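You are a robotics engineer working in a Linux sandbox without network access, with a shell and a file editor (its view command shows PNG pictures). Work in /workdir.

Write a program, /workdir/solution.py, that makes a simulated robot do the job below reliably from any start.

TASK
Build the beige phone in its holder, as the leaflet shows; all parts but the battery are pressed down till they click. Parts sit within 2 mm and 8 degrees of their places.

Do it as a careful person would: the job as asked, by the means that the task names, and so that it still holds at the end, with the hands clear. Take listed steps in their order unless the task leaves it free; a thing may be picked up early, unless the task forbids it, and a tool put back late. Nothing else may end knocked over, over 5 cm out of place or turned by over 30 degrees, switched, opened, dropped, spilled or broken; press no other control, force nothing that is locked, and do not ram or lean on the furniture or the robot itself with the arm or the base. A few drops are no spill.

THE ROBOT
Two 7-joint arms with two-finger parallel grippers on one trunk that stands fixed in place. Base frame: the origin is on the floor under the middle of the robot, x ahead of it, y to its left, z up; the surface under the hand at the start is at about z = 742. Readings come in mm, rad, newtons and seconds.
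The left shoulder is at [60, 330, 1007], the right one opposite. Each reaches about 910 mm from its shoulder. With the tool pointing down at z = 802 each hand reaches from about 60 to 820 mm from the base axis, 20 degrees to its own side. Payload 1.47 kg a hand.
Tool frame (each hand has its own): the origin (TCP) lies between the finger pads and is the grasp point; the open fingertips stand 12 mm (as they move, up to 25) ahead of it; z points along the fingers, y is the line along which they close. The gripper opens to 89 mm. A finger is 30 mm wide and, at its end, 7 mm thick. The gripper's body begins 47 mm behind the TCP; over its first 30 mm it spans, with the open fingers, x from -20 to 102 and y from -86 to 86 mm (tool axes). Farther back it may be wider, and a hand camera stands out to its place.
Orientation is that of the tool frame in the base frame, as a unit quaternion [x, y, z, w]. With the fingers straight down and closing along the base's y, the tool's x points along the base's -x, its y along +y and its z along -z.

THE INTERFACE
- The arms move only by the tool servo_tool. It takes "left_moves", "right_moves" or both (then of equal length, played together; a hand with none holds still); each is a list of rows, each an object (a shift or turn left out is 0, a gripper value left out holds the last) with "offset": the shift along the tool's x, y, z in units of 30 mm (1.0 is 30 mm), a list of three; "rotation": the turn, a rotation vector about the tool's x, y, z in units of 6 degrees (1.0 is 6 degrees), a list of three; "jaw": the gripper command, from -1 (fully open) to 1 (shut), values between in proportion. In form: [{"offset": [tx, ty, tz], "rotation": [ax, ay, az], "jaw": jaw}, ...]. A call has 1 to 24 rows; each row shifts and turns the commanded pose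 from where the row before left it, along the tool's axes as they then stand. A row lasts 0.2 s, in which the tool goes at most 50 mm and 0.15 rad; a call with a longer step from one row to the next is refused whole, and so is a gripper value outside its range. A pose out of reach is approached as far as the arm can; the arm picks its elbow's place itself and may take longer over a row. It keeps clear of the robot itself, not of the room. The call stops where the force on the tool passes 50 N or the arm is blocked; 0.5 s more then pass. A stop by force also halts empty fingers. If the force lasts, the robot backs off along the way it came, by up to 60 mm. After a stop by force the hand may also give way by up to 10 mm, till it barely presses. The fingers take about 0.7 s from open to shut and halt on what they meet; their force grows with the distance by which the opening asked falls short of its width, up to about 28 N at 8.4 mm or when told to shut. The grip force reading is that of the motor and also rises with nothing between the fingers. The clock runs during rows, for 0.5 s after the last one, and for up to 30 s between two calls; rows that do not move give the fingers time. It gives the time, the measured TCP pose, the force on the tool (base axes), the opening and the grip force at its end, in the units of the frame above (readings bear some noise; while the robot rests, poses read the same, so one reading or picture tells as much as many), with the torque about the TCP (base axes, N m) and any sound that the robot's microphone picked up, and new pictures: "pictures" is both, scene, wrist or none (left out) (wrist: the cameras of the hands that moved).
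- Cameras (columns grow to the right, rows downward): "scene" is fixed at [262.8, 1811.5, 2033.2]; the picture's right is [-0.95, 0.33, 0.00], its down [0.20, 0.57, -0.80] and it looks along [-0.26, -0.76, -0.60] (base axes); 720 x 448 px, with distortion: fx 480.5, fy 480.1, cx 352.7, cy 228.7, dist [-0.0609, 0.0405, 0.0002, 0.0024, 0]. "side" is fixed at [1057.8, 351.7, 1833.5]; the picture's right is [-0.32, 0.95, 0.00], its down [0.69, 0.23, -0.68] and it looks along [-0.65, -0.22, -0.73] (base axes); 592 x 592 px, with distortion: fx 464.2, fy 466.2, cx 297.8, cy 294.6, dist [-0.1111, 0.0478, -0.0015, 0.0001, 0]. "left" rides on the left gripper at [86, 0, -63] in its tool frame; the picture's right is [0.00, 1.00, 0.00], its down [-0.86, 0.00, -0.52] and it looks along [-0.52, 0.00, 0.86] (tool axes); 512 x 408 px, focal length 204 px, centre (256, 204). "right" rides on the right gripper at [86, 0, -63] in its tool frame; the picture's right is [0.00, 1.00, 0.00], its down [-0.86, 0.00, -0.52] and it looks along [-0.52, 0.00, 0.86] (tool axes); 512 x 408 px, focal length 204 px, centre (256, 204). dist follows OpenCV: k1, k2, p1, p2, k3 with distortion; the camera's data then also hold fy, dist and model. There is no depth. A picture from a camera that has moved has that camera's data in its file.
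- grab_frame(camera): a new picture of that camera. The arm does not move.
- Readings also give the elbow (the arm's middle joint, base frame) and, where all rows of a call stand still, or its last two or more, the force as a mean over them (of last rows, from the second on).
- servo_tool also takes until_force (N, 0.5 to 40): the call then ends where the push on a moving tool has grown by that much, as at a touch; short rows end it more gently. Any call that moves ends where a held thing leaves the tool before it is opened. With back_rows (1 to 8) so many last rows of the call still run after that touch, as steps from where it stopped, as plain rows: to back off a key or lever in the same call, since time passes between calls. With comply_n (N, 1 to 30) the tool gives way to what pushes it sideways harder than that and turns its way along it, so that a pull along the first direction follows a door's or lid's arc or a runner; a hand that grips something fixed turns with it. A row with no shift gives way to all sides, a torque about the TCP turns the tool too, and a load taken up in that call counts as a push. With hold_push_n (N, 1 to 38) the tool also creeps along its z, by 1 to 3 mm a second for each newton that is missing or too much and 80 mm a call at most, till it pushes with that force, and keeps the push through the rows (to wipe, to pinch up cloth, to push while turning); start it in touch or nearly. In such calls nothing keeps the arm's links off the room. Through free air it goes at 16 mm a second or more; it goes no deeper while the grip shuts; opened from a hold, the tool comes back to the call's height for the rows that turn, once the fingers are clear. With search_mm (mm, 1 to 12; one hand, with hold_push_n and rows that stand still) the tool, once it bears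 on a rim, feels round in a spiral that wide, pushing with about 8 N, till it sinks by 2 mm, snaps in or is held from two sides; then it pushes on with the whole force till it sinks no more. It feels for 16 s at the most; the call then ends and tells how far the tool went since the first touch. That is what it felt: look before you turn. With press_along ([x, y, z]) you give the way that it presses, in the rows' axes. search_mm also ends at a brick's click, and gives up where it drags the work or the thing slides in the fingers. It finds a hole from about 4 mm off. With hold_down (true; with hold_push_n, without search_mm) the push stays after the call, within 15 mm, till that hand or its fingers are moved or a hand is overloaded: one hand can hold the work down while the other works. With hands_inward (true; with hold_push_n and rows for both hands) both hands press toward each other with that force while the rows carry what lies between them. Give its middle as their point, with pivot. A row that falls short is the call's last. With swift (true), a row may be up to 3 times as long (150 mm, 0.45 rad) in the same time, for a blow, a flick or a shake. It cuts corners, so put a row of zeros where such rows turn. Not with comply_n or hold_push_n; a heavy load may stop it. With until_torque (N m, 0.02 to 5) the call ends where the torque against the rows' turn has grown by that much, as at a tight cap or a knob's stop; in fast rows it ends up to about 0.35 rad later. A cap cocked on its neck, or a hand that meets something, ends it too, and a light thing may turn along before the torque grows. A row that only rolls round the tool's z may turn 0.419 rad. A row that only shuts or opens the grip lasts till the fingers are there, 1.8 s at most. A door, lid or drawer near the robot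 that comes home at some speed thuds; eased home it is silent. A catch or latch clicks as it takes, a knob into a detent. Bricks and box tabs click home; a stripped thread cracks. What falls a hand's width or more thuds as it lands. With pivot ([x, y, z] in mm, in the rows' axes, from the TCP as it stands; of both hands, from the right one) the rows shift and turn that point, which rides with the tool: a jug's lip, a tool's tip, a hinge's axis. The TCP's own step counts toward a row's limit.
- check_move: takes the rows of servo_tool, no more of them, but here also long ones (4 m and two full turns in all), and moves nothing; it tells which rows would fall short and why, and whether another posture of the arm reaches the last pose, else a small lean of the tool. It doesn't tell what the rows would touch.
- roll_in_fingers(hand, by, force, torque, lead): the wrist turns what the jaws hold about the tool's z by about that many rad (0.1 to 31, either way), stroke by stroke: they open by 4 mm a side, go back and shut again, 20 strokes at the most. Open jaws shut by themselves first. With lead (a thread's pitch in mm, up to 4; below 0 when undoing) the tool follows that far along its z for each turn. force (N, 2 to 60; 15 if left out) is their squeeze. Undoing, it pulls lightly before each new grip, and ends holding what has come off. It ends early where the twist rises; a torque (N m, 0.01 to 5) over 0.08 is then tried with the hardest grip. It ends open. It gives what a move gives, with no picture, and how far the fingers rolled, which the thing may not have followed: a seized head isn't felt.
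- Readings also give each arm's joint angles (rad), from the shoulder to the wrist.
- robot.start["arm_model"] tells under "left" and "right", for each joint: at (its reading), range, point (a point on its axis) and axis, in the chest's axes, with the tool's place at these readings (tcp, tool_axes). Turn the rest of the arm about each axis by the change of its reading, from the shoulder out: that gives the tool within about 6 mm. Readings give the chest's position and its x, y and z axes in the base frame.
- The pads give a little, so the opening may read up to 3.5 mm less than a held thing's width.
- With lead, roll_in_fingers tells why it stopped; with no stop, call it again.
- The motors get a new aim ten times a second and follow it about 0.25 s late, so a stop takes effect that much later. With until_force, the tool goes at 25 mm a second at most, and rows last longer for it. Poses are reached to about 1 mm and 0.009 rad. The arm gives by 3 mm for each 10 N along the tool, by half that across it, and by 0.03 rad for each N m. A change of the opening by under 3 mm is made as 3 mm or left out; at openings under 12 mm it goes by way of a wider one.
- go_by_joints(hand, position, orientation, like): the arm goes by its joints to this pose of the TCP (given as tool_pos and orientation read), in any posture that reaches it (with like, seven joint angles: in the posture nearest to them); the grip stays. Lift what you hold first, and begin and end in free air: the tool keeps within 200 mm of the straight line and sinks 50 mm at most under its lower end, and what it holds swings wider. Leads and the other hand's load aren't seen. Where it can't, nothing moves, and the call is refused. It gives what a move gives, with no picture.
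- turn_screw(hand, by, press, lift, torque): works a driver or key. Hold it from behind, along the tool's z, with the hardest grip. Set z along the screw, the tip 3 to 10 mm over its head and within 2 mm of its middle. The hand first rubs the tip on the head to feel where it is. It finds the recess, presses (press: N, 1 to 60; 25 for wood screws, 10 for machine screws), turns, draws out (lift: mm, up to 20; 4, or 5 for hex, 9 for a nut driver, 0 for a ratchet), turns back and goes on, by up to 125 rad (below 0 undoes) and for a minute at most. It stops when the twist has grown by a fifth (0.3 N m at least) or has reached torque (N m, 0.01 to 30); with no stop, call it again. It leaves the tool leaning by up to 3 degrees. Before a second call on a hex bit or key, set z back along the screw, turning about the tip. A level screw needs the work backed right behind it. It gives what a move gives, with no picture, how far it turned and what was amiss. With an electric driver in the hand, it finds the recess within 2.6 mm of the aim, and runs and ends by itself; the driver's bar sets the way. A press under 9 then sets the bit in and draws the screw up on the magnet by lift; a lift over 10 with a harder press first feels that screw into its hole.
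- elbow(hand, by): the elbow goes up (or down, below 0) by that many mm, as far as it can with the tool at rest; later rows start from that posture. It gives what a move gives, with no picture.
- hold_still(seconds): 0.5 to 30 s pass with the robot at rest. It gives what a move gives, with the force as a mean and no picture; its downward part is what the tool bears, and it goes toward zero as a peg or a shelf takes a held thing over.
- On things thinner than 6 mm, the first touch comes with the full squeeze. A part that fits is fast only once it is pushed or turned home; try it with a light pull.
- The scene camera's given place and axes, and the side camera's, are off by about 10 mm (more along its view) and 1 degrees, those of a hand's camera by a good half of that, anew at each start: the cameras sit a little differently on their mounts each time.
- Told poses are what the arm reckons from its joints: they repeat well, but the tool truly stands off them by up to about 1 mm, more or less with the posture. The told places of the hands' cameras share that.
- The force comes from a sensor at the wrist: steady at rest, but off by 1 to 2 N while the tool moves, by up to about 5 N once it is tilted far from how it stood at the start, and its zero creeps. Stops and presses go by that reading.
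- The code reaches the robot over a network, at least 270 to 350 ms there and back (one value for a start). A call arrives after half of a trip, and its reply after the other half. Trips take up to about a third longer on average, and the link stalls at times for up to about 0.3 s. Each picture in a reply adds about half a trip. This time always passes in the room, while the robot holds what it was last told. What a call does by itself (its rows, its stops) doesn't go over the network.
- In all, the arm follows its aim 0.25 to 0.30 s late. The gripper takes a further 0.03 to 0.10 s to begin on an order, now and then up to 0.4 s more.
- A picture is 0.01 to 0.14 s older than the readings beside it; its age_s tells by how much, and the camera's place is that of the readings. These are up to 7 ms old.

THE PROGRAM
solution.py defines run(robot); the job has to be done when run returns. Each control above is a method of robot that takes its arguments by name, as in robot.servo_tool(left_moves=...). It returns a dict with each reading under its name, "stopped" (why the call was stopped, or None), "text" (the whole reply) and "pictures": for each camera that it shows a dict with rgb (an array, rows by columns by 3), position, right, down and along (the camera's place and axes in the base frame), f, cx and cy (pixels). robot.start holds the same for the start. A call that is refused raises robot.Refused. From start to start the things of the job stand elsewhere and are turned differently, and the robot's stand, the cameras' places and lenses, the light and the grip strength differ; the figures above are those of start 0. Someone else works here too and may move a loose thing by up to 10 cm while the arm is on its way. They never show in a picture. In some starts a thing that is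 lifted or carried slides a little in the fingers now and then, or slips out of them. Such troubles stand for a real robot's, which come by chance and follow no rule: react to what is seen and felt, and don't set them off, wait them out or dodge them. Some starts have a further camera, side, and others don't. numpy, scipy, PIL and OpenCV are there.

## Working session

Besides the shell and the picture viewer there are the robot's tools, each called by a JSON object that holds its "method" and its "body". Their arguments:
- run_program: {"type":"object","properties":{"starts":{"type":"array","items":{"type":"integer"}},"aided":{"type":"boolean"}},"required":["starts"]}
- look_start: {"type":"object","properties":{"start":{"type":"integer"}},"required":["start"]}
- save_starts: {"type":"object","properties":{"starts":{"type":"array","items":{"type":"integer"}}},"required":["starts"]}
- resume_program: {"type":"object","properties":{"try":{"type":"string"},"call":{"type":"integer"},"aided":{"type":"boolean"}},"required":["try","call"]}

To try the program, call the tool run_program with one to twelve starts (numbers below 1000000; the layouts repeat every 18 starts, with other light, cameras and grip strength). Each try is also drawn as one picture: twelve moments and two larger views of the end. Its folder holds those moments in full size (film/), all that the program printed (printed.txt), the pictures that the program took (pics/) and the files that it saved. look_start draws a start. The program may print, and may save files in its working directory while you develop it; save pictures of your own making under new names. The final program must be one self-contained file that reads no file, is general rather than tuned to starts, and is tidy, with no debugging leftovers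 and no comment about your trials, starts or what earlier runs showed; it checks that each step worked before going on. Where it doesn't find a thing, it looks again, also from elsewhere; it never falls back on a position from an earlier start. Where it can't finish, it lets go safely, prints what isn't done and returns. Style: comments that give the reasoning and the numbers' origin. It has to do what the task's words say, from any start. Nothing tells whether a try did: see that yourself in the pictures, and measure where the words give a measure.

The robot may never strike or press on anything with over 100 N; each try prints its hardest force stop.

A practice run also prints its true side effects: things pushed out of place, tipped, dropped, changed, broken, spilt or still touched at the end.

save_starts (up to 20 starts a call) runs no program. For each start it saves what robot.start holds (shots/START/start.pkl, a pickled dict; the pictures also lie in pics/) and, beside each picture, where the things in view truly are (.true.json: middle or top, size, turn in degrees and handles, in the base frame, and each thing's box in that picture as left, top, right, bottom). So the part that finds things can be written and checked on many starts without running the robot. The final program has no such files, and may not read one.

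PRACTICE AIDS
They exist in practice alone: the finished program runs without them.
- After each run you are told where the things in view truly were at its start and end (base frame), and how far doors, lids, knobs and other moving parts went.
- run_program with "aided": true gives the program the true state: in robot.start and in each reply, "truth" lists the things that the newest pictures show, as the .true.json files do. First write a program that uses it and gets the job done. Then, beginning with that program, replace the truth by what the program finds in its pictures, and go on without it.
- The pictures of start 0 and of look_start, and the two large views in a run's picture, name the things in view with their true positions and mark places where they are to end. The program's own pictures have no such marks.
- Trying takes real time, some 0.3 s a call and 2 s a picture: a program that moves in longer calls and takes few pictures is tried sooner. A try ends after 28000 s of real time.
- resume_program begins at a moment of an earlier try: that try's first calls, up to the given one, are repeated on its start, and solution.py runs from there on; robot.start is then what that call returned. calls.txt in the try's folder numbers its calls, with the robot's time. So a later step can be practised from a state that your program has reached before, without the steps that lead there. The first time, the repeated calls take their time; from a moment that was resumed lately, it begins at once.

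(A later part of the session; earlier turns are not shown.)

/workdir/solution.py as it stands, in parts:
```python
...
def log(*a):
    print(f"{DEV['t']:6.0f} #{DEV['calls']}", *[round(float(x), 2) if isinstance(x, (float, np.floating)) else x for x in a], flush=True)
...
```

```bash
cd /workdir && ./mk.sh && awk 'length>120' solution.py && python3 unused.py; cat src/a_geom.py src/d_models.py
```

```text
2127 solution.py
def run
arg heed view
arg heed pixels
arg heed points
undefined set()
paints unused []
"""Builds the beige phone in its holder, in the order that the leaflet shows.

1. The hands' cameras find the phone's frame, and each arm calibrates itself on the frame's pockets.
2. A survey of the mat finds the loose parts by fitting a model of each to the pictures.
3. Each part in turn is looked at closely, gripped, set into its place and looked at again, and then pressed
   with the shut fingertips till it clicks. The battery is only laid in. A part that cannot be taken straight to
   its place (it lies tilted, turned over, crowded or far off) is first laid or pushed to where it can.

Every step begins with a fresh look, so a part that has slipped or been moved is simply found and taken again: first
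near where it was, then wherever the bench has changed since the survey.
"""
from collections import namedtuple

import cv2
import numpy as np
from scipy.optimize import least_squares
from scipy.spatial.transform import Rotation

# ---------------------------------------------------------------------------------------------
# Geometry. Lengths are mm and angles degrees. A pose is a 4 x 4 matrix.
# All work is done in the phone's axes: x to the right and y to the cameras' end as the leaflet
# draws it, z up, and the origin on the mat under the middle of the phone.
# ---------------------------------------------------------------------------------------------
UP = np.array([0.0, 0.0, 1.0])


def turn(axes, *angles):
    """The rotation by these angles about these (moving) axes."""
    angles = np.stack(np.broadcast_arrays(*angles), -1)
    rotations = Rotation.from_euler(axes.upper(), angles.reshape(-1, len(axes)), degrees=True)
    return rotations.as_matrix().reshape(*angles.shape[:-1], 3, 3)


def pose(rotation=None, position=(0, 0, 0)):
    matrix = np.eye(4)
    matrix[:3, :3] = np.eye(3) if rotation is None else rotation
    matrix[:3, 3] = position
    return matrix


def carry(matrix, points):
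    """Points of a pose's own frame in the frame that the pose is given in."""
    return np.asarray(points, float) @ matrix[:3, :3].T + matrix[:3, 3]


def inverse(matrix):
    return pose(matrix[:3, :3].T, -matrix[:3, :3].T @ matrix[:3, 3])


def poses_of(rotations, positions):
    """A stack of poses; the rotations and the positions are broadcast against each other."""
    shape = np.broadcast_shapes(np.shape(rotations)[:-2], np.shape(positions)[:-1])
    stack = np.tile(np.eye(4), (*shape, 1, 1))
    stack[..., :3, :3], stack[..., :3, 3] = rotations, positions
    return stack.reshape(-1, 4, 4)


def carry_all(poses, points):
    """`carry` for a stack of poses: the result runs over poses, points and coordinates."""
    return (poses[:, :3, :3] @ np.transpose(points) + poses[:, :3, 3:]).transpose(0, 2, 1)


def shifted(matrix, by):
    matrix = matrix.copy()
    matrix[..., :3, 3] += by
    return matrix


def wrap(angle, period=360.0):
    return (angle + period / 2) % period - period / 2


def bearing(vector):
    return np.degrees(np.arctan2(vector[..., 1], vector[..., 0]))


def towards(angle):
    return np.stack([np.cos(np.radians(angle)), np.sin(np.radians(angle)), 0.0 * angle], -1)


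def distance(a, b):
    return np.linalg.norm(a[..., :3, 3] - b[..., :3, 3], axis=-1)


def combinations(*ranges):
    """Every combination of these values, as one flat array for each range."""
    return [grid.ravel() for grid in np.meshgrid(*ranges, indexing='ij')]


def angle_between(a, b):
    """The angle of the rotation from one pose to another."""
    return np.degrees(Rotation.from_matrix(a[:3, :3].T @ b[:3, :3]).magnitude())


def tilt_of(matrix):
    return np.degrees(np.arccos(np.clip(matrix[..., 2, 2], -1, 1)))


def tool_turn(heading, lean=0.0, roll=0.0):
    """Fingers down, the camera's side of the hand toward `heading`. A positive lean raises that side."""
    return turn('zyx', heading, -lean, 180 + roll)


def tool_angles(matrix):
    """The heading, lean and roll that `tool_turn` takes."""
    lean, roll = np.arcsin(np.clip(matrix[..., 2, 0], -1, 1)), np.arctan2(-matrix[..., 2, 1], -matrix[..., 2, 2])
    return np.array([bearing(matrix[..., :3, 0]), np.degrees(lean), np.degrees(roll)])


# The hand, from the robot's description.
FULL_OPENING = 88.8
FINGER_HALF_WIDTH = 15.0
FINGER_THICKNESS = 7.0


def tip_depth(opening):
    """How far the fingertips stand ahead of the TCP. They swing on a 55 mm link: 12 mm open, 25 at most."""
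    return np.sqrt(55.0 ** 2 - (35.5 - (FULL_OPENING - opening) / 2) ** 2) - 29.8


def told_camera(picture):
    axes = Rotation.from_matrix(np.array([picture['right'], picture['down'], picture['along']]).T)
    return pose(axes.as_matrix(), picture['position'])


class Shot:
    """A picture of a hand's camera, taken at rest, and the pose that the tool had."""

    def __init__(self, arm, picture):
        self.arm, self.opening = arm, arm.opening
        self.rgb = np.asarray(picture['rgb'])[..., :3]
        self.focal = float(picture['f'])
        self.centre = np.array([picture['cx'], picture['cy']], np.float32) - 0.5
        # The camera's told axes have one digit more than the tool's reading.
        self.tool_in_base = pose(told_camera(picture)[:3, :3] @ arm.told_mount[:3, :3].T, arm.tool_in_base[:3, 3])

    @property
    def tool(self):
        return inverse(self.arm.origin) @ self.tool_in_base

    @property
    def camera(self):
        return self.tool @ self.arm.mount

    def pixels(self, points, camera=None):
        camera = self.camera if camera is None else camera
        local = (points - camera[:3, 3]) @ camera[:3, :3]
        return self.centre + self.focal * local[..., :2] / np.maximum(local[..., 2:], 1.0)

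    def rays(self, pixels):
        """The pixels' rays in the camera's axes, 1 mm deep."""
        local = (np.asarray(pixels, float) - self.centre) / self.focal
        return np.concatenate([local, np.ones_like(local[..., :1])], -1)

    def on_level(self, pixels, level, camera=None):
        """Where the rays of these pixels meet a level plane."""
        camera = self.camera if camera is None else camera
        rays = self.rays(pixels) @ camera[:3, :3].T
        return camera[:3, 3] + rays * (level - camera[2, 3]) / np.minimum(rays[..., 2:], -1e-3)


def sample(image, pixels, way=cv2.INTER_LINEAR):
    """The image's values at these pixels; 0 outside."""
    count = pixels.size // 2
    rows = np.zeros((count // 1024 + 1, 1024, 2), np.float32)  # OpenCV wants them as a picture
    rows.reshape(-1, 2)[:count] = pixels.reshape(-1, 2)
    values = cv2.remap(image, rows, None, way, borderMode=cv2.BORDER_CONSTANT)
    return values.reshape(-1, *image.shape[2:])[:count].reshape(pixels.shape[:-1] + image.shape[2:])


def level_grid(centre, half, step, level):
    """A square grid of points on a level plane; rows run along y and columns along x."""
    ticks = np.arange(-half, half + step / 2, step)
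    x, y = np.meshgrid(centre[0] + ticks, centre[1] + ticks)
    return np.stack([x, y, np.full_like(x, level)], -1)


# ---------------------------------------------------------------------------------------------
# What things look like. Sizes and colours are measured on the kit.
# ---------------------------------------------------------------------------------------------
PAINTS = {  # colour where the mat's green reads 125 and the frame is grey; spread of lightness and of the two tints
    'table': (156, 155, 153, .30, .06, .06), 'grey_mat': (106, 108, 114, .22, .06, .06),
    'mat': (33, 124, 157, .22, .16, .06), 'pad': (187, 133, 147, .18, .07, .06),
    'pad_side': (70, 56, 65, .35, .14, .07), 'holder': (50, 50, 51, .45, .06, .06),
    'holder_side': (9, 39, 49, .35, .45, .10), 'frame': (140, 140, 141, .30, .05, .05),
    'clamp': (43, 72, 116, .40, .14, .09), 'finger': (24, 26, 28, .45, .20, .10), 'black': (47, 49, 52, .28, .09, .07),
    'black_side': (20, 26, 30, .38, .28, .12), 'white': (212, 214, 219, .21, .05, .05),
    'print': (150, 150, 153, .45, .05, .05), 'label': (185, 186, 190, .30, .05, .05),
    'blue_board': (60, 74, 103, .28, .14, .11), 'green_board': (63, 83, 72, .27, .15, .09),
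    'silver': (164, 165, 172, .30, .06, .06), 'silver_side': (60, 105, 125, .45, .40, .12),
    'brass': (159, 152, 138, .22, .06, .06), 'brass_side': (55, 75, 75, .45, .40, .14),
    'orange': (130, 76, 52, .32, .16, .17), 'orange_side': (26, 36, 27, .35, .42, .22),
    'gold': (177, 146, 88, .34, .12, .19), 'gold_side': (35, 71, 46, .32, .36, .22),
    'red': (125, 66, 68, .32, .17, .10), 'red_side': (55, 34, 38, .35, .26, .11),
    'yellow': (194, 183, 69, .26, .09, .32), 'foil': (190, 116, 40, .22, .09, .26),
    'mesh': (160, 162, 169, .17, .05, .05), 'light_cover': (86, 89, 96, .20, .05, .05),
    'dark_cover': (59, 63, 68, .22, .06, .05), 'beige': (187, 164, 126, .18, .05, .06),
    'beige_side': (113, 106, 86, .22, .08, .07), 'navy': (46, 49, 67, .33, .06, .10),
    'glass': (58, 58, 60, .42, .07, .06), 'hole': (25, 30, 30, .60, .45, .25)}
PAINT_NAMES = list(PAINTS)
SIDE_PAINTS = np.array([PAINT_NAMES.index(name + '_side' * (name + '_side' in PAINTS)) for name in PAINTS])


def as_lit(paints, facing_up):
    """Faces that look sideways lie in shade, and metal ones mirror the mat."""
    return np.where(facing_up > 0.5, paints, SIDE_PAINTS[paints])


class Prism:
    """An upright convex block. `paint` names the colour of its top, and that of the rest if it differs."""

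    def __init__(self, outline, foot, top, paint):
        self.outline, self.foot, self.top = np.array(outline, float), foot, top
        names = paint.split()
        self.corners = np.array([(*corner, z) for z in (foot, top) for corner in self.outline])
        runs = np.roll(self.outline, -1, 0) - self.outline
        outward = np.c_[runs[:, 1], -runs[:, 0], np.zeros(len(runs))] / np.linalg.norm(runs, axis=1)[:, None]
        self.normals = np.r_[[UP, -UP], outward].astype(np.float32)
        self.offsets = np.r_[top, -foot, (outward[:, :2] * self.outline).sum(1)].astype(np.float32)
        self.paints = np.array([PAINT_NAMES.index(name) for name in names[:1] + names[-1:] * (1 + len(runs))])

    def cast(self, starts, rays):
        """How far along each ray it enters the block (infinite for a miss), and through which face."""
        rates = self.normals @ rays.T.astype(np.float32) + np.float32(1e-9)
        lengths = (self.offsets[:, None] - self.normals @ starts.T.astype(np.float32)) / rates
        entries = np.where(rates < 0, lengths, -np.inf)
        entry, leave = entries.max(0), np.where(rates > 0, lengths, np.inf).min(0)
        return np.where((entry < leave) & (leave > 0), entry, np.inf), (entries == entry).argmax(0)


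def box(x0, x1, y0, y1, foot, top, paint, radius=0.0):
    outline = [np.array([x - radius * np.sign(x - (x0 + x1) / 2), y - radius * np.sign(y - (y0 + y1) / 2)])
               + radius * towards(90 * quarter + angle)[:2]
               for quarter, (x, y) in enumerate([(x1, y1), (x0, y1), (x0, y0), (x1, y0)])
               for angle in ((0, 30, 60, 90) if radius else (0,))]
    return Prism(outline, foot, top, paint)


def block(x, y, width, length, foot, top, paint, radius=0.0):
    return box(x - width / 2, x + width / 2, y - length / 2, y + length / 2, foot, top, paint, radius)


def disc(x, y, diameter, foot, top, paint):
    return Prism([(x, y) + diameter / 2 * towards(angle)[:2] for angle in range(0, 360, 20)], foot, top, paint)


MAT_BOUNDS = (-250, 250, -204, 150)
TABLE_TOP = -2.0
RIM = 25.0  # the top of the phone's frame
# The holder and the pink pads are fixed to the mat. A pad is given by its middle, width and length.
PADS = [(199.5, 75.5, 30, 21), (114.5, 75.5, 18, 12.5), (114.5, 5.5, 11.5, 11.5), (199.5, 6, 7.5, 7.5),
        (114.5, -59.3, 13, 13), (199.5, -59.3, 10, 10), (114.5, -124.5, 10, 10), (199.5, -124.3, 8, 8),
        (-100, -34.5, 10, 70.5), (-200, -149.8, 32, 30), (-100.3, -149.8, 36.5, 16), (-30.2, -154.2, 13, 28),
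        (29.5, -149.5, 12, 12), (-108, 85, 40, 53)]
HOLDER = [block(-0.5, 0.5, 95, 196, 0, 8, 'holder'), block(-0.5, 0.5, 57, 146, 8, 20, 'black'),
          *[block(-0.5, y, 32, 12, 8, 22, 'clamp') for y in (-83.5, 84.5)],
          *[disc(-0.5, y, 4.5, 22, 23, 'frame') for y in (-83.5, 84.5)],
          *[disc(x, y, 8, 8.5, 9, 'frame') for x in (-39.5, 38.5) for y in (-89, 90)]]
GROUND = [box(-900, 275, -229, 500, -4, TABLE_TOP, 'table', 85), box(-758, -258, -204, 150, TABLE_TOP, 0, 'grey_mat'),
          box(*MAT_BOUNDS, TABLE_TOP, 0, 'mat'), *[block(*pad, 0, 7, 'pad') for pad in PADS], *HOLDER]
BENCH = GROUND + [block(-0.5, 0.5, 72, 156, 20, RIM, 'frame', 9)]  # the frame overhangs its support


def on_plate(points):
    """Whether these points lie on the holder's plate, below the frame."""
    return (np.abs(points) < (50, 100, RIM - 5)).all(-1)


SHAPES = {  # each part in its own axes: as the leaflet draws it, with the origin under its middle
    'port board': [
        block(0, 0, 24, 18, 0, 0.8, 'blue_board'), box(-12, -8.2, -9, -1.6, 0.8, 4, 'black'),
        box(-6, 2, -9, -1.6, 0.8, 4, 'silver'), box(4.3, 12, -9, -1.6, 0.8, 4, 'brass'),
        box(-4.4, 8.3, 2.3, 7, 0.8, 1.8, 'black')],
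    'main board': [
        block(0, 0, 44, 31, 0, 0.8, 'green_board'), box(-22, -1.8, -4.1, 15.5, 0.8, 4, 'brass'),
        box(0.2, 22, -4.1, 15.5, 0.8, 4, 'silver'), box(3.8, 18.3, 0.9, 11.4, 4, 4.05, 'white'),
        box(5, 13, 2.2, 10.2, 4.05, 4.1, 'print'), box(-11.5, 1.3, -11.5, -6.5, 0.8, 1.8, 'black')],
    'front camera': [block(0, 0, 8, 8, 0, 4.5, 'black'), disc(0, 0, 6.6, 4.5, 5.5, 'black'),
                     disc(0, 0, 3.8, 5.5, 5.55, 'glass')],
    'earpiece': [block(0, 0, 16, 8, 0, 5, 'black'), block(0, 0, 13.5, 5.5, 5, 5.05, 'white')],
    'wide camera': [block(0, 0, 11, 11, 0, 5, 'orange'), disc(0, 0, 9, 5, 6, 'black'),
                    disc(0, 0, 5, 6, 6.05, 'glass')],
    'main camera': [block(0, 0, 14, 14, 0, 6, 'gold'), disc(0, 0, 11.5, 6, 7, 'black'),
                    disc(0, 0, 6.5, 7, 7.05, 'glass')],
    'speaker box': [block(0, 0, 14, 17, 0, 5, 'black'), box(-5.3, 5.3, -4.3, 6.6, 5, 5.05, 'mesh'),
                    box(-4.2, 4.2, -7.8, -5.5, 5, 5.05, 'red')],
    'vibration motor': [disc(0, 0, 9, 0, 4, 'silver'), disc(0, 0, 6.3, 4, 4.5, 'black')],
    'headphone socket': [block(0, 0, 7, 14, 0, 5, 'red'), box(-2.6, 2.6, 0, 5.7, 5, 5.05, 'gold')],
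    'battery': [
        block(0, 0, 58, 70.6, 0, 6, 'label silver'), *[block(0, y, 58, 2.7, 0, 6, 'yellow') for y in (-36.65, 36.65)],
        box(13, 22, 24, 33, 6, 6.05, 'print'), box(-3, 7.5, 38, 41, 3, 3.2, 'silver')],
    'flex cable': [
        block(0, 0, 12, 90, 3.5, 4, 'foil'), block(0, 0, 14, 28, 3.5, 6, 'white'),
        *[block(0, y, 13, 5.5, 0, 4, 'black') for y in (-47.75, 47.75)]],
    'lower cover': [
        block(0, 0, 52, 24, 5, 6, 'light_cover', 2), box(-24, 24, -12, -11, 0, 5, 'light_cover'),
        box(8, 21, -5.5, 2.7, 6, 6.05, 'white'), box(8.8, 14.5, -4.3, 1.5, 6.05, 6.1, 'print')],
    'upper cover': [
        block(0, 0, 48, 45, 5, 6, 'dark_cover', 3), *[block(x, 0, 1, 40, 0, 5, 'dark_cover') for x in (-23.5, 23.5)],
        box(-20, 20, 16.5, 20, 6, 6.05, 'mesh')],
    'back shell': [
        block(0, 0, 72, 156, 0, 8.5, 'beige', 9), disc(0, -7.8, 37.5, 13, 18.5, 'black'),
        disc(-24, 65, 9, 8.5, 8.55, 'hole'), disc(-24, 44.5, 7, 8.5, 8.55, 'hole')],
    'camera window': [
        block(0, 0, 19, 38, 0, 2.6, 'black', 3), *[disc(0, y, 12.5, 2.6, 2.65, 'print') for y in (-10, 10)],
        *[disc(0, y, 10.8, 2.65, 2.7, 'navy') for y in (-10, 10)]]}


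def hand_shape(opening):
    """The fingers, their links and the palm in the tool's axes; all but the fingertips with room to spare."""
    tip, inner = tip_depth(opening), opening / 2
    # For each piece: where it begins and ends behind the tip, how much wider it is on each side, and its thickness.
    pieces = [(0, 20, 0, FINGER_THICKNESS), (8, 20, 0, 9), (19, 41, 1, 16), (38, 52, 4, 24), (50, 75, 4, 45)]
    fingers = [box(-FINGER_HALF_WIDTH - wider, FINGER_HALF_WIDTH + wider,
                   *sorted((side * inner, side * (inner + thickness))), tip - back, tip - front, 'finger')
               for side in (-1, 1) for front, back, wider, thickness in pieces]
    return fingers + [box(-40, 40, -200, 200, -70, -36, 'finger')]


def draw(shot, things, before=None, step=2):
    """The paint and the depth at every `step`th pixel of the shot, for things given as (prisms, pose)."""
    rows, columns = shot.rgb.shape[:2]
    pixels = np.stack(np.meshgrid(np.arange(0, columns, step), np.arange(0, rows, step)), -1) + (step - 1) / 2
    rays = shot.rays(pixels)
    before = before or (np.zeros(rays.shape[:2], np.uint8), np.full(rays.shape[:2], 5000, np.float32))
    paint, depth = before[0].copy(), before[1].copy()
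    for prisms, place in things:
        camera = inverse(place) @ shot.camera
        for prism in prisms:
            corners = shot.pixels(prism.corners, camera) / step
            low, high = np.maximum(corners.min(0) - 1, 0).astype(int), np.maximum(corners.max(0) + 2, 0).astype(int)
            patch = np.s_[low[1]:high[1], low[0]:high[0]]
            if depth[patch].size:
                length, face = prism.cast(camera[None, :3, 3], rays[patch].reshape(-1, 3) @ camera[:3, :3].T)
                length, face = length.reshape(depth[patch].shape), face.reshape(depth[patch].shape)
                nearer = (length < depth[patch]) & (length > 0)
                depth[patch][nearer] = length[nearer]
                paint[patch][nearer] = as_lit(prism.paints, prism.normals @ place[2, :3])[face[nearer]]
    return paint, depth


class Heights:
    """The top of the highest thing over each spot of the bench."""
    STEP = 0.5
    LOW, HIGH = np.array([-420, -330], np.float32), np.array([380, 300], np.float32)

    def __init__(self, things, below=None):
        columns, rows = ((self.HIGH - self.LOW) / self.STEP).astype(int)
        self.map = np.full((rows, columns), TABLE_TOP, np.float32) if below is None else below.map.copy()
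        for prisms, place in things:
            for prism in prisms:
                cells = self.cells(carry(place, prism.corners))
                (left, first), (right, last) = cells.min(0), cells.max(0) + 1
                for row in range(first, last, 64):  # in strips, to spare memory
                    patch = np.s_[row:min(row + 64, last), left:right]
                    spots = np.stack(np.mgrid[patch][::-1], -1).reshape(-1, 2) * self.STEP + self.LOW
                    sky = carry(inverse(place), np.c_[spots, np.full(len(spots), 200.0)])
                    drop = prism.cast(sky, -place[None, 2, :3])[0]
                    self.map[patch] = np.maximum(self.map[patch], 200 - drop.reshape(self.map[patch].shape))

    def cells(self, points):
        return np.clip(np.rint((points[..., :2] - self.LOW) / self.STEP), 0,
                       np.array(self.map.shape[::-1]) - 1).astype(int)

    def at(self, points):
        cells = self.cells(points)
        return self.map[cells[..., 1], cells[..., 0]]

    def grown(self, by):
        """The same with everything this much wider all round, or narrower if `by` is below 0."""
        other = Heights([], self)
        reach = cv2.getStructuringElement(cv2.MORPH_ELLIPSE, (2 * round(abs(by) / self.STEP) + 1,) * 2)
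        other.map = (cv2.dilate if by > 0 else cv2.erode)(self.map, reach)
        return other

    def gaps(self, poses, points):
        """For each pose, how far the lowest of its points stands above what lies under it."""
        world = carry_all(poses.astype(np.float32), np.asarray(points, np.float32))
        return (world[..., 2] - self.at(world)).min(1)


BARE_BENCH = Heights([(BENCH, np.eye(4))])
```

```bash
cd /workdir && cat src/e_vision.py src/f_zframe.py | grep -v '#D$'
```

```text
# ---------------------------------------------------------------------------------------------
# Finding parts. A guess at a part's pose scores by how much better the part's paints explain the
# pixels that it covers than what is known to lie behind it, and by the contrast along its edges.
# ---------------------------------------------------------------------------------------------
RANDOM = np.random.default_rng(0)
ODD_COLOUR = -4.0    # log-likelihood of a colour that fits nothing: 1 pixel in 5, spread over all colours
FAINT_EDGE = 0.1     # squared slope of the faintest edge that matters (black on black); the grain's is 0.02
FAINT_CHANGE = 0.15  # the least change of a tint that matters; the grain makes up to 0.1
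SHEEN = 5.25         # the lightness of a grey of 180, which the holder's sheen reaches
EDGE_WORTH = 6.0     # a millimetre of sharp edge counts as this much log-likelihood times mm2
EDGE_ZERO = np.array([0, 125, 0], np.float32)


def tints(rgb):
    """Lightness, red against green, and green against blue. The 10 keeps the grain of dark pixels in bounds."""
    mix = np.array([[1 / 3, 1 / 3, 1 / 3], [1, -1, 0], [0, 1, -1]], np.float32)
    return np.log(np.asarray(rgb, np.float32) + 10) @ mix.T


PAINT_TINTS = tints([paint[:3] for paint in PAINTS.values()])
PAINT_SPREADS = np.array([paint[3:] for paint in PAINTS.values()], np.float32)
PAINT_PEAKS = -np.log(PAINT_SPREADS.prod(1)) - 2.6


def paint_fit(colours, paints):
    """Log-likelihood of the colours under these paints; Student's t, since blur and shadow stray far."""
    misses = (colours - PAINT_TINTS.take(paints, 0)) / PAINT_SPREADS.take(paints, 0)
    squares = np.einsum('...i,...i', misses, misses)
    return np.maximum(PAINT_PEAKS[paints] - 4.5 * np.log1p(squares / 6), ODD_COLOUR)


def spread_over(count):
    """Evenly scattered points in the unit square (the R2 sequence)."""
    return (0.5 + np.arange(count)[:, None] * np.array([0.7548777, 0.5698403])) % 1


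SIGHT_LINES = np.array([np.sqrt(1 - (2 * v - 1) ** 2) * towards(137.508 * i) + (2 * v - 1) * UP
                        for i, v in enumerate((np.arange(300) + 0.5) / 300)], np.float32)


class Sketch:
    """About `count` points on the faces of some prisms, points on their edges, and from where each shows."""

    def __init__(self, prisms, count):
        self.prisms = prisms
        size = np.ptp(np.concatenate([prism.corners for prism in prisms]), axis=0)
        spacing = np.sqrt((size[0] * size[1] + size[2] * (size[0] + size[1])) / count)
        faces = [face for prism in prisms for face in self.face_points(prism, spacing)]
        self.points, self.normals, self.areas, self.paints = map(np.array, zip(*faces))
        self.shown = self.showing(self.points + 0.02 * self.normals)
        used = self.shown.any(0)
        self.points, self.normals, self.areas = (values[used].astype(np.float32)
                                                 for values in (self.points, self.normals, self.areas))
        self.paints, self.shown = self.paints[used], self.shown[:, used]
        edges = [edge for prism in prisms for edge in self.edge_points(prism, 1.5 * spacing)]
        self.edges, self.runs, outside = (np.array(values, np.float32) for values in zip(*edges))
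        self.edges_shown = self.showing(outside)
        solid = [prism for prism in prisms if prism.top - prism.foot > 0.3]  # the others are prints and labels
        corners = np.concatenate([prism.corners[::1 + len(prism.outline) // 8] for prism in solid])
        self.hull = np.r_[corners, self.points[self.normals[:, 2] < 0][::2]].astype(np.float32)

    @staticmethod
    def face_points(prism, spacing):
        low, size = prism.outline.min(0), np.ptp(prism.outline, axis=0)
        spots = low + size * spread_over(max(6, int(size.prod() / spacing ** 2)))
        area = size.prod() / len(spots)
        for spot in spots[(spots @ prism.normals[2:, :2].T <= prism.offsets[2:]).all(1)]:
            yield (*spot, prism.top), UP, area, prism.paints[0]
            yield (*spot, prism.foot), -UP, area, prism.paints[1]
        height = prism.top - prism.foot
        for i, (start, end) in enumerate(zip(prism.outline, np.roll(prism.outline, -1, 0)) if height > 0.5 else ()):
            area = np.linalg.norm(end - start) * height
            spots = spread_over(int(np.ceil(area / spacing ** 2 / 1.5)))
            for along, up in spots:
                yield ((*(start + along * (end - start)), prism.foot + up * height), prism.normals[2 + i],
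                       area / len(spots), prism.paints[2 + i])

    @staticmethod
    def edge_points(prism, spacing):
        foot, top = prism.corners.reshape(2, -1, 3)
        lines = list(zip(top, np.roll(top, -1, 0)))
        if prism.top - prism.foot > 1.5:
            lines += list(zip(foot, np.roll(foot, -1, 0))) + (list(zip(foot, top)) if len(top) == 4 else [])
        for start, end in lines:
            count = int(np.ceil(np.linalg.norm(end - start) / spacing))
            for along in (np.arange(count) + 0.5) / count:
                point = start + along * (end - start)
                yield point, (end - start) / count, point + 0.01 * np.sign(point - prism.corners.mean(0))

    def showing(self, points):
        return np.array([np.all([np.isinf(prism.cast(points, line[None])[0]) for prism in self.prisms], 0)
                         for line in SIGHT_LINES])


class View:
    """A shot with its colours evened out and its edges drawn, ready to judge guesses."""

    def __init__(self, shot):
        self.shot, self.camera = shot, shot.camera
        rgb = shot.rgb * shot.arm.white
        paint, depth = draw(shot, [(BENCH, np.eye(4)), (hand_shape(shot.opening), shot.tool)])
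        self.bare = paint, depth + 1.2  # the frame is drawn without its pockets, and what sits in them has to show
        self.behind = np.pad(tints(rgb * (125 / self.light(rgb))[..., None]), ((0, 0), (0, 0), (0, 1)))
        self.colours = self.behind[..., :3]  # the fourth channel tells how well what is known explains them
        # The edge map is the colours' structure tensor at twice the size, each edge scaled to a peak near 1.
        fine = cv2.resize(cv2.GaussianBlur(np.sqrt(rgb + 10), (0, 0), 0.6), None, fx=2, fy=2,
                          interpolation=cv2.INTER_CUBIC)
        across, down = (cv2.Sobel(fine, cv2.CV_32F, *order, scale=0.25) for order in ((1, 0), (0, 1)))
        tensor = np.dstack([np.einsum('...i,...i', a, b) for a, b in ((across, across), (across, down), (down, down))])
        peak = cv2.dilate(tensor[..., 0] + tensor[..., 2], np.ones((5, 5)))
        tensor *= (0.5 / (peak + FAINT_EDGE) + 0.5 / (peak + 2))[..., None]
        self.edges = np.rint(250 * tensor + EDGE_ZERO).astype(np.uint8)  # bytes, since a survey holds many views
        # The holder's black plate shines in any grey, so grey and black parts on it show by their edges alone.
        holder = np.isin(paint, [PAINT_NAMES.index(name) for name in ('holder', 'holder_side', 'black_side')])
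        holder = cv2.resize(cv2.dilate(holder.astype(np.float32), np.ones((3, 3))), rgb.shape[1::-1])
        self.murk = holder * (self.colours[..., 0] < SHEEN) * (np.abs(self.colours[..., 1:]).max(-1) < 0.25)
        self.depth = self.plain = self.changed = None

    def edges_at(self, pixels):
        return (sample(self.edges, 2 * pixels + 0.5) - EDGE_ZERO) / 250

    def light(self, rgb):
        """The mat's green near each pixel, which tells how brightly that part of the picture is lit."""
        small = cv2.resize(rgb, self.bare[0].shape[::-1], interpolation=cv2.INTER_AREA)
        mat = ((self.bare[0] == PAINT_NAMES.index('mat')) & is_mat_blue(small)).astype(np.float32)
        green = np.log(small[..., 1] + 1) * mat
        mean = (green.sum() + np.log(125)) / (mat.sum() + 1)
        near = (cv2.GaussianBlur(green, (0, 0), 12) + 0.02 * mean) / (cv2.GaussianBlur(mat, (0, 0), 12) + 0.02)
        return cv2.resize(np.exp(near).astype(np.float32), rgb.shape[1::-1])

    def expect(self, things):
        """Sets what is known to lie on the bench, as (prisms, pose) pairs."""
        paint, depth = draw(self.shot, things, self.bare)
        size, near = self.colours.shape[1::-1], np.ones((3, 3), np.uint8)
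        # The drawing may be a pixel or two off, so the neighbouring paints may explain a pixel too.
        self.behind[..., 3] = np.max([paint_fit(self.colours, cv2.resize(paints, size, interpolation=cv2.INTER_NEAREST))
                                      for paints in (paint, cv2.erode(paint, near), cv2.dilate(paint, near))], 0)
        # Nothing is known of the room beyond the table, so it counts as hidden.
        self.depth = cv2.resize(depth * (depth < 1000), size, interpolation=cv2.INTER_NEAREST)
        self.plain = cv2.resize((cv2.erode(paint, near) == cv2.dilate(paint, near)).astype(np.float32), size)

    def compare(self, earlier):
        """Marks what has changed since an earlier shot from the same place, give or take a pixel."""
        now, then = (tints(cv2.GaussianBlur(shot.rgb, (0, 0), 1)) for shot in (self.shot, earlier))
        pixels = np.stack(np.mgrid[:now.shape[0], :now.shape[1]][::-1], -1)
        then, near = sample(then, earlier.pixels(self.shot.on_level(pixels, 0))), np.ones((3, 3))
        now -= np.median((now - then)[::4, ::4], (0, 1))  # the exposure varies by a tenth
        change = np.maximum(now - cv2.dilate(then, near), cv2.erode(then, near) - now).max(-1)
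        change = ((change > FAINT_CHANGE) & then.any(-1)).astype(np.uint8)
        self.changed = cv2.dilate(cv2.erode(change, near), near, iterations=3)  # thin lines come of parallax

    def project(self, places, points):
        """For each pose and point its pixel, and whether nothing known hides it."""
        local = places[:, :3, :3] @ points.T + places[:, :3, 3:]
        depth = np.maximum(local[:, 2], 1)
        pixels = np.stack([local[:, i] * self.shot.focal / depth + self.shot.centre[i] for i in (0, 1)], -1)
        return pixels, depth < sample(self.depth, pixels, cv2.INTER_NEAREST) + 1.0

    def score(self, sketch, poses):
        """For each pose, what its faces' colours and its edges say for it, in log-likelihood times mm2."""
        places = (inverse(self.camera) @ poses).astype(np.float32)
        eyes = -np.einsum('hji,hj->hi', places[:, :3, :3], places[:, :3, 3])
        lines = (eyes @ SIGHT_LINES.T).argmax(1)
        shown = sketch.shown[lines]
        used = shown.any(0)
        points, normals = sketch.points[used], sketch.normals[used]
        pixels, free = self.project(places, points)
        facing = (eyes @ normals.T - (points * normals).sum(1)) / np.linalg.norm(eyes, axis=1)[:, None]
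        areas = np.maximum(facing, 0) * sketch.areas[used] * (shown[:, used] & free)
        seen = sample(self.behind, pixels)
        own = paint_fit(seen[..., :3], as_lit(sketch.paints[used], poses[:, 2, :3] @ normals.T))
        colour = areas * (own - seen[..., 3]) * (1 - sample(self.murk, pixels))
        pixels, free = self.project(places, sketch.edges)
        runs = places[:, :3, :3] @ sketch.runs.T
        across, down = ((runs[:, i] - runs[:, 2] * (pixels[..., i] - self.shot.centre[i]) / self.shot.focal)
                        * (sketch.edges_shown[lines] & free) for i in (0, 1))
        tensor = self.edges_at(pixels)
        lengths = np.hypot(across, down)
        contrast = tensor[..., 0] * down ** 2 - 2 * tensor[..., 1] * across * down + tensor[..., 2] * across ** 2
        news = 0.3 + 0.7 * sample(self.plain, pixels)  # an edge where a known thing has one says little
        by_chance = 0.2 - 0.12 * sample(self.murk, pixels)  # the contrast that an edge in the wrong place has
        return colour.sum(1) + EDGE_WORTH * (news * (contrast / (lengths + 1e-6) - by_chance * lengths)).sum(1)


def is_mat_blue(rgb):
    red, green, blue = np.moveaxis(rgb.astype(np.float32), -1, 0)
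    return (red < 0.55 * green) & (green > 0.68 * blue) & (blue > 0.9 * green) & (blue > 45)


# ---------------------------------------------------------------------------------------------
# Finding the phone's frame, and calibrating a hand's camera on the edges of its pockets
# ---------------------------------------------------------------------------------------------
POCKET_PLAY = 0.6  # a pocket is this much wider than its part
# The middle, width and length of each pocket, as measured on the frame.
POCKETS = [(9, 46, 44, 31), (1.5, -63, 24, 18), (14.5, 69.5, 16, 8), (-5.5, 69.5, 8, 8), (-24, 65, 14, 14),
           (-24, 44.5, 11, 11), (-17, -65, 7, 14), (-27.5, -59.5, 9, 9), (23.2, -61.5, 14, 17), (-0.5, -11, 58, 76)]


def clear_of_hand(shot):
    """1 for the pixels that the hand does not hide, else 0."""
    depth = draw(shot, [(hand_shape(shot.opening), shot.tool)])[1]
    return cv2.resize((depth > 1000).astype(np.uint8), shot.rgb.shape[1::-1], interpolation=cv2.INTER_NEAREST)


def find_mat(shots):
    """The middle of the largest blue patch at table height in front of the robot, or None."""
    grid = level_grid((600, 0), 600, 5.0, 0.0)
    blue = np.zeros(grid.shape[:2], np.uint8)
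    for shot in shots:
        blue |= sample(is_mat_blue(shot.rgb).astype(np.uint8), shot.pixels(grid))
    count, labels, stats, _ = cv2.connectedComponentsWithStats(blue)
    if count < 2 or stats[1:, cv2.CC_STAT_AREA].max() < 800:  # an eighth of the mat
        return None
    patch = grid[labels == 1 + stats[1:, cv2.CC_STAT_AREA].argmax()]
    return cv2.minAreaRect(patch[:, :2].astype(np.float32))[0]


def match_frame(shot, near, half, turns, scales):
    """Slides a drawing of the frame over the shot, seen from above. Returns the best score, pose and scale."""
    grid = level_grid(near, half + 110, 1.0, RIM)
    # The least of the three colours is high on the grey frame, and low on the black holder and the blue mat.
    view = sample(shot.rgb.min(2).astype(np.float32) * clear_of_hand(shot), shot.pixels(grid))
    drawing = np.zeros((441, 441), np.float32)  # two pixels a millimetre
    for (x, y, width, length), shade in [((0, 0, 71, 154), 1.0)] + [(pocket, 0.6) for pocket in POCKETS]:
        drawing[round(220 + 2 * y - length):round(221 + 2 * y + length),
                round(220 + 2 * x - width):round(221 + 2 * x + width)] = shade
    drawing = cv2.GaussianBlur(drawing, (0, 0), 1.5)

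    def detail(image):
        return image - 0.8 * cv2.GaussianBlur(image, (0, 0), 6)

    grain = np.indices(view.shape).sum(0) % 2  # keeps the correlation defined where nothing is in view
    view, best = detail(view + grain.astype(np.float32)), (-1.0, None, 1.0)
    for angle, scale in zip(*combinations(turns, scales)):
        warp = cv2.getRotationMatrix2D((220, 220), -float(angle), scale / 2)
        warp[:, 2] -= 110
        scores = cv2.matchTemplate(view, detail(cv2.warpAffine(drawing, warp, (221, 221))), cv2.TM_CCOEFF_NORMED)
        row, column = np.unravel_index(scores.argmax(), scores.shape)
        if scores[row, column] > best[0]:
            best = (scores[row, column], pose(turn('z', angle), grid[row + 110, column + 110] * (1, 1, 0)), scale)
    return best


def pocket_edges():
    """Points on the pockets' upper edges, and at each the direction to the brighter rim."""
    points, normals = [], []
    for pocket in np.array(POCKETS):
        middle, half = pocket[:2], (pocket[2:] + POCKET_PLAY) / 2
        for normal in np.array([(1, 0), (-1, 0), (0, 1), (0, -1)]):
            along = normal[::-1]
            length = abs(along @ half) - 1.5
            for offset in np.linspace(-length, length, int(length) + 1):
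                points.append([*(middle + normal * half + along * offset), RIM])
                normals.append([*normal, 0])
    return np.array(points), np.array(normals, float)


def find_edges(shot, points, normals, reach):
    """Looks across each edge, `reach` mm either way, for the steepest rise in brightness.

    Returns which edges were in view, which were found, and their pixels."""
    step, span = 0.1, 8
    offsets = np.arange(-reach - step * span / 2, reach + step * span / 2 + 0.01, step)
    pixels = shot.pixels(points[:, None] + normals[:, None] * offsets[:, None])
    grey = cv2.cvtColor(shot.rgb, cv2.COLOR_RGB2GRAY).astype(np.float32)
    profile = np.log(np.maximum(sample(grey, pixels, cv2.INTER_CUBIC), 0) + 10)
    rise = profile[:, span:] - profile[:, :-span]
    best = rise.argmax(1)
    in_view = sample(cv2.erode(clear_of_hand(shot), np.ones((9, 9), np.uint8)), pixels).min(1) > 0
    found = in_view & (rise.max(1) > 0.05) & (best > 0) & (best < rise.shape[1] - 1)
    return in_view, found, pixels[np.arange(len(points)), best + span // 2]


def fit_frame(arm, shots, matches=None):
    """Fits the arm's camera mount and origin to the pockets' edges. Returns the share that agree to 0.5 mm.

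    The origin keeps its height: it cannot be told from the camera's, and is set by touch.
    `matches` give a first guess."""
    points, normals = pocket_edges()
    first_origin, first_mount = arm.origin, arm.mount

    def apply(values):
        arm.mount = first_mount @ pose(turn('xyz', *values[3:6]), values[:3])
        arm.origin = first_origin @ pose(turn('z', values[8]), (*values[6:8], 0))

    def misses():
        return np.concatenate([((shot.on_level(pixels[found], RIM) - points[found]) * normals[found]).sum(1)
                               for shot, (_, found, pixels) in zip(shots, edges)])

    def residuals(values):
        apply(values)
        # Weak pulls toward the first guess settle what these shots leave open.
        return np.r_[misses(), values[:3] / 10, values[3:6]]

    values = np.zeros(9)
    if matches:
        every = np.ones(len(points), bool)
        edges = [(every, every, shot.pixels(carry(frame, points * (scale, scale, 1))))
                 for shot, (_, frame, scale) in zip(shots, matches)]
    else:
        edges = [find_edges(shot, points, normals, 1.0) for shot in shots]
    for reach in (2.5, 1.5, 1.0, 1.0) if matches else (1.0, 1.0):
        values = least_squares(residuals, values, loss='soft_l1', f_scale=reach / 5).x
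        apply(values)
        edges = [find_edges(shot, points, normals, reach) for shot in shots]
    return (np.abs(misses()) < 0.5).sum() / max(sum(in_view.sum() for in_view, _, _ in edges), 100)


def white_balance(shots):
    """The factors for red, green and blue that make the frame grey."""
    colours = np.concatenate([
        shot.rgb[::2, ::2][draw(shot, [(BENCH, np.eye(4)), (hand_shape(shot.opening), shot.tool)])[0]
                           == PAINT_NAMES.index('frame')] for shot in shots]).astype(np.float32)
    return np.median(colours[:, 1:2] / np.maximum(colours, 1), 0)
```

```bash
cd /workdir && cat src/f_search.py | grep -v '#D$'
```

```text
SURE_SCORE = 1.5  # parts score 4 to 8 on the mat, and about 2 on the frame or the holder; bare ground scores under 1


class Search:
    """Looks for one part in some views, given what else lies on the bench."""
    AREA = (-288, -235), (285, MAT_BOUNDS[3])  # the mat and a few cm beside it, short of the next kit
    LEVEL = np.array([1, 1, 0.3, 0, 0, 1])  # which of x, y, z and the turns about them a climb may change
    FREE = np.ones(6)
    # The lowest that a part may lie: the frame without its overhang, and with the battery's pocket.
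    FLOOR = Heights([(GROUND + [box(-29, 29, *along, 20, top, 'frame') for along, top in (
        ((-73, -50), RIM), ((-50, 28), POCKET_FLOOR), ((28, 73), RIM))], np.eye(4))]).grown(-1)
    LEANS = Rotation.from_rotvec([towards(way) * tilt for way in range(0, 360, 30) for tilt in (15, 30, 45)],
                                 degrees=True).as_matrix()

    def __init__(self, part, views, things):
        self.part, self.views = part, views
        self.heights = Heights(things, BARE_BENCH).grown(1)
        self.coarse = max(1.5, part.size[:2].min() / 8)
        for view in views:
            view.expect(things)

    def settled(self, poses, sketch):
        """The poses raised out of the bench, or lowered till they lie on something."""
        least, most = (-heights.gaps(poses, sketch.hull) for heights in (self.FLOOR, self.heights))
        return shifted(poses, np.clip(0, least - 0.3, most + 0.3)[:, None] * UP)

    def shares(self, poses, count):
        """How much each view counts for each pose: the `count` nearest that have it in sight."""
        middles = poses[:, :3, :3] @ self.part.middle + poses[:, :3, 3]
        ring = self.part.size[:2].mean() / 2 * towards(np.arange(0, 360, 72)) + 3 * UP
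        shares = []
        for view in self.views:
            in_sight = view.project(inverse(view.camera) @ poses_of(np.eye(3), middles), ring)[1].mean(1)
            line = view.camera[:3, 3] - middles
            shares.append(in_sight ** 3 * 1e4 * line[:, 2] / np.linalg.norm(line, axis=1) ** 3)
        shares = np.array(shares)
        shares *= shares >= np.sort(shares, 0)[-min(count, len(shares))]
        return shares / (shares.sum(0) + 0.01)

    def raw_scores(self, poses, shares, sketch):
        total = np.zeros(len(poses))
        for view, share in zip(self.views, shares):
            for chunk in np.array_split(np.flatnonzero(share > 0), 1 + np.count_nonzero(share) // 2000):
                if len(chunk):
                    total[chunk] += share[chunk] * view.score(sketch, poses[chunk])
        return total

    def scores(self, poses, shares, sketch):
        """The scores for each mm2 of the part's outline, so that they mean much the same for all parts."""
        total = self.raw_scores(poses, shares, sketch)
        middles = poses[:, :3, :3] @ self.part.middle + poses[:, :3, 3]
        # On the holder's plate, what would score as well a little further along is only the holder's own edges.
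        on = on_plate(middles) & self.part.small
        along = np.eye(3)[(np.abs(middles[on, 1]) < 80).astype(int)] * (self.part.size.max() + 3)
        beside = [self.raw_scores(shifted(poses[on], way * along), shares[:, on], sketch) for way in (-1, 1)]
        total[on] -= np.maximum(np.mean(beside, 0), 0)
        total[on] *= 0.5 + 0.5 * np.abs(poses[on, 2, 2])  # those edges look most like a part on its side
        return total / self.part.area

    def climb(self, poses, sketch, freedom, first, last, rounds, tries=16):
        """Improves each pose by random steps that shrink from `first` to `last` mm. The best comes first."""
        poses = self.settled(np.array(poses), sketch)
        shares = self.shares(poses, 3)
        scores, index = self.scores(poses, shares, sketch), np.arange(len(poses))
        levers = np.r_[1, 1, 1, 2 / np.array([self.part.size[1], self.part.size[0], self.part.size[:2].max()])]
        for step in np.geomspace(first, last, rounds):
            count = len(poses) * tries
            steps = RANDOM.normal(size=(count, 6)) * step * freedom * levers * (RANDOM.random((count, 6)) < 0.6)
            tried = np.repeat(poses, tries, 0)
            tilts = Rotation.from_rotvec(steps[:, 3:] * (1, 1, 0)).as_matrix()
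            turned = Rotation.from_rotvec(steps[:, 3:] * UP).as_matrix() @ tried[:, :3, :3] @ tilts
            tried[:, :3, 3] += steps[:, :3] + (tried[:, :3, :3] - turned) @ self.part.middle
            tried[:, :3, :3] = turned
            tried = self.settled(tried, sketch)
            gained = self.scores(tried, np.repeat(shares, tries, 1), sketch).reshape(-1, tries)
            better = gained.max(1) > scores
            poses[better] = tried[index * tries + gained.argmax(1)][better]
            scores = np.maximum(scores, gained.max(1))
        order = np.argsort(-scores)
        return poses[order], scores[order]

    def heed(self, view, pixels, points):
        """How much these pixels of a view, which show these points, count in choosing where to look."""
        return 1.0

    def spots(self, low, high):
        """The points between these bounds round which the views show most of the part's paints, unexplained."""
        step, width = 2.0, self.part.size[:2].min()
        grid = np.concatenate(np.meshgrid(*map(np.arange, low, high, (step, step)), [0.0]), -1)
        grid[..., 2] = self.heights.at(grid) + 3
        gains, weights = np.zeros((2, *grid.shape[:2]), np.float32)
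        for view in self.views:
            pixels, free = view.project(inverse(view.camera)[None], grid.reshape(-1, 3))
            weight = free.reshape(gains.shape) * (150 / np.linalg.norm(grid - view.camera[:3, 3], axis=-1)) ** 6
            used = weight > 0.03
            pixels = pixels[0, used.ravel()]
            seen = sample(view.behind, pixels)
            own = np.max([paint_fit(seen[:, :3], paint) for paint in self.part.paints], 0)
            edge = view.edges_at(pixels)[:, ::2].sum(1) * sample(view.plain, pixels)
            murk = sample(view.murk, pixels)
            gain = np.maximum(own - seen[:, 3], 0) * (1 - murk) + 8 * edge * ((own > 0) | (murk > 0))
            gains[used] += weight[used] * gain * self.heed(view, pixels, grid[used])
            weights[used] += weight[used]
        gains /= weights + 0.01
        # What is much longer than the part is not the part.
        line = np.ones((1, int(self.part.size.max() / step + 7) | 1))
        gains -= np.maximum(*(cv2.morphologyEx(gains, cv2.MORPH_OPEN, each) for each in (line, line.T)))
        # Taking off the wider surroundings, and sharpening the peaks, keeps large things from crowding the part out.
        patch = cv2.GaussianBlur(gains, (0, 0), width / step / 4) - 0.7 * cv2.GaussianBlur(gains, (0, 0), width / step)
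        patch = 2 * patch - cv2.dilate(patch, np.ones((int(width / step) | 1,) * 2))
        stride = max(1, round(width / step / 5))
        patch, grid = patch[::stride, ::stride].ravel(), grid[::stride, ::stride].reshape(-1, 3)
        best = np.argsort(-patch)[:300]
        return grid[best[patch[best] > 0.2]]

    def guesses(self, spots, turns):
        return poses_of(turns, spots[:, None] - turns @ self.part.middle)

    def best_apart(self, poses, scores, count):
        """The best poses that differ from each other."""
        kept, least = [], self.part.size[:2].min() / 3
        for candidate in poses[np.argsort(-scores)[:40 * count]]:
            if len(kept) < count and all(self.part.apart(candidate, other) > least for other in kept):
                kept.append(candidate)
        return np.array(kept)

    def polish(self, level, leaning):
        """The best of these level and these leaning poses, fitted finely, and its score."""
        part = self.part
        leaning = self.climb(leaning, part.fine, self.FREE, 1.0, 0.15, 16, 24)[0][0]
        # The free climb often ends level too, and nearer to the truth.
        level, level_scores = self.climb([*level, part.laid_flat(leaning)], part.finest, self.LEVEL, 0.5, 0.1, 10)
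        leaning, leaning_scores = self.climb([leaning], part.finest, self.FREE, 0.5, 0.1, 14, 24)
        if leaning_scores[0] > level_scores[0] + 2 * part.size[:2].sum() / part.area:  # by chance it gains less
            return Find(leaning[0], leaning_scores[0])
        return Find(level[0], level_scores[0])

    def near(self, place):
        """The best fit close to this pose."""
        part = self.part
        level = self.climb([part.laid_flat(place)] * 3, part.fine, self.LEVEL, 1.2, 0.15, 12)[0]
        return self.polish(level[:1], [place, level[0]])

    def within(self, low, high):
        """The best fit between these bounds, lying in any way."""
        part, spots = self.part, self.spots(low, high)
        if not len(spots):
            return NOT_FOUND
        poses = self.settled(self.guesses(spots, part.lies), part.rough)
        poses = self.best_apart(poses, self.scores(poses, self.shares(poses, 2), part.rough), 24)
        poses = self.best_apart(*self.climb(poses, part.rough, self.LEVEL, self.coarse, 0.7, 8), 6)
        level = self.climb(poses, part.fine, self.LEVEL, 0.8, 0.15, 10)[0]
        # A part may also lean on something, any way round.
        poses = np.concatenate([self.guesses(carry(each, [part.middle]), self.LEANS @ each[:3, :3])
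                                for each in level[:4]])
        poses = np.r_[level[:2], self.climb(poses, part.rough, self.LEVEL, self.coarse, 1.0, 2, 8)[0][:14]]
        return self.polish(level[:2], self.climb(poses, part.rough, self.FREE, self.coarse, 0.6, 10)[0][:4])

    def anywhere(self):
        """The best fit on the bench. Behind the mat the leaflet's pictures look like parts, so that comes last."""
        find, ((left, _), (right, back)) = self.within(*self.AREA), self.AREA
        if find.score < 2 * SURE_SCORE and back == MAT_BOUNDS[3]:
            behind = self.within((left, back), (right, back + 50))
            find = max(find, behind._replace(score=behind.score / 2), key=lambda each: each.score)
        return find

    def candidates(self):
        """Fits at several places, the likeliest first."""
        best = self.anywhere()
        if best.score > 2 * SURE_SCORE:
            yield best
        # The holder's plate beside the frame is searched by itself, since what lies there shows only faintly.
        finds, places = [best] + [self.within((x, -100), (x + 25, 100)) for x in (-50, 25) if self.part.small], []
        # On a thing of its own colour a part hardly scores, but it still makes a patch that nothing explains.
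        for spot in self.spots(*self.AREA)[:, :2]:
            if len(places) < 8 and all(np.linalg.norm(spot - place) > 25 for place in places):
                places.append(spot)
                finds.append(self.within(spot - 15, spot + 15))
        yield from sorted((find for find in finds if find.score > SURE_SCORE / 5),
                          key=lambda find: -find.score * (2 + find.pose[2, 2]))  # most parts lie upright

    def mark_contrast(self, place):
        """By how much the part's mark differs in lightness from the ring round it, in the view that shows it best."""
        x, y, radius = self.part.mark[:3]
        ring = towards(np.arange(0, 360, 20))
        points = (x, y, self.part.size[2]) + radius * np.concatenate([share * ring for share in (0.3, 0.6, 1.3, 1.55)])
        contrasts = [0.0]
        for view in self.views:
            camera = inverse(place) @ view.camera
            pixels, free = view.project(inverse(camera)[None], points)
            if camera[2, 3] > 0.5 * np.linalg.norm(camera[:3, 3]) and free.all():
                inner, outer = sample(view.behind, pixels)[..., 0].reshape(2, -1)
                contrasts.append(abs(inner.mean() - np.median(outer)))
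        return max(contrasts)

    def right_way_round(self, find):
        """Parts look much alike turned round or over, and a climb does not get from the one way to the other."""
        part = self.part

        def best_turned(place, axes, *angles):
            turns = turn(axes, *angles).reshape(-1, 3, 3)
            twins = place @ poses_of(turns, part.middle - turns @ part.middle)
            poses, scores = self.climb(twins, part.finest, self.LEVEL, 0.8, 0.1, 14)
            return Find(poses[0], scores[0])

        if abs(find.pose[2, 2]) < 0.7:
            return find
        if part.period == 360:
            find = best_turned(find.pose, 'z', (0, 90, 180, 270))
        if part.misses and not part.small:  # a flat part turns over only in a mishap
            twin = self.near(best_turned(part.laid_flat(find.pose), 'zx', (0, 180), 180).pose)
            lead = 1.1 if part.hollow else 0.3  # the shade under a hollow part makes it score as if on its top
            find = max(find, twin, key=lambda each: each.score + lead * (each.pose[2, 2] > 0))
        if part.mark and not part.needs_toppling(find.pose):
            twin = best_turned(find.pose, part.mark.axis, 180)
            # No mark in sight speaks for the side that would not show one.
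            own, other = (self.mark_contrast(each.pose) if each.pose[2, 2] > 0 else part.mark.least
                          for each in (find, twin))
            if other > own and other >= part.mark.least:
                return twin
        return find


class ChangeSearch(Search):
    """Looks only where the bench has changed, which rules out all that merely resembles the part."""
    AREA = (-330, -235), (285, 220)  # as far as a part can be moved

    def heed(self, view, pixels, points):
        return sample(view.changed, pixels) * (points[:, 2] < RIM)  # the phone changes anyway
```

```bash
cd /workdir && cp solution.py final_036.py && grep -c "#D\|log(" solution.py
```

```text
5
```

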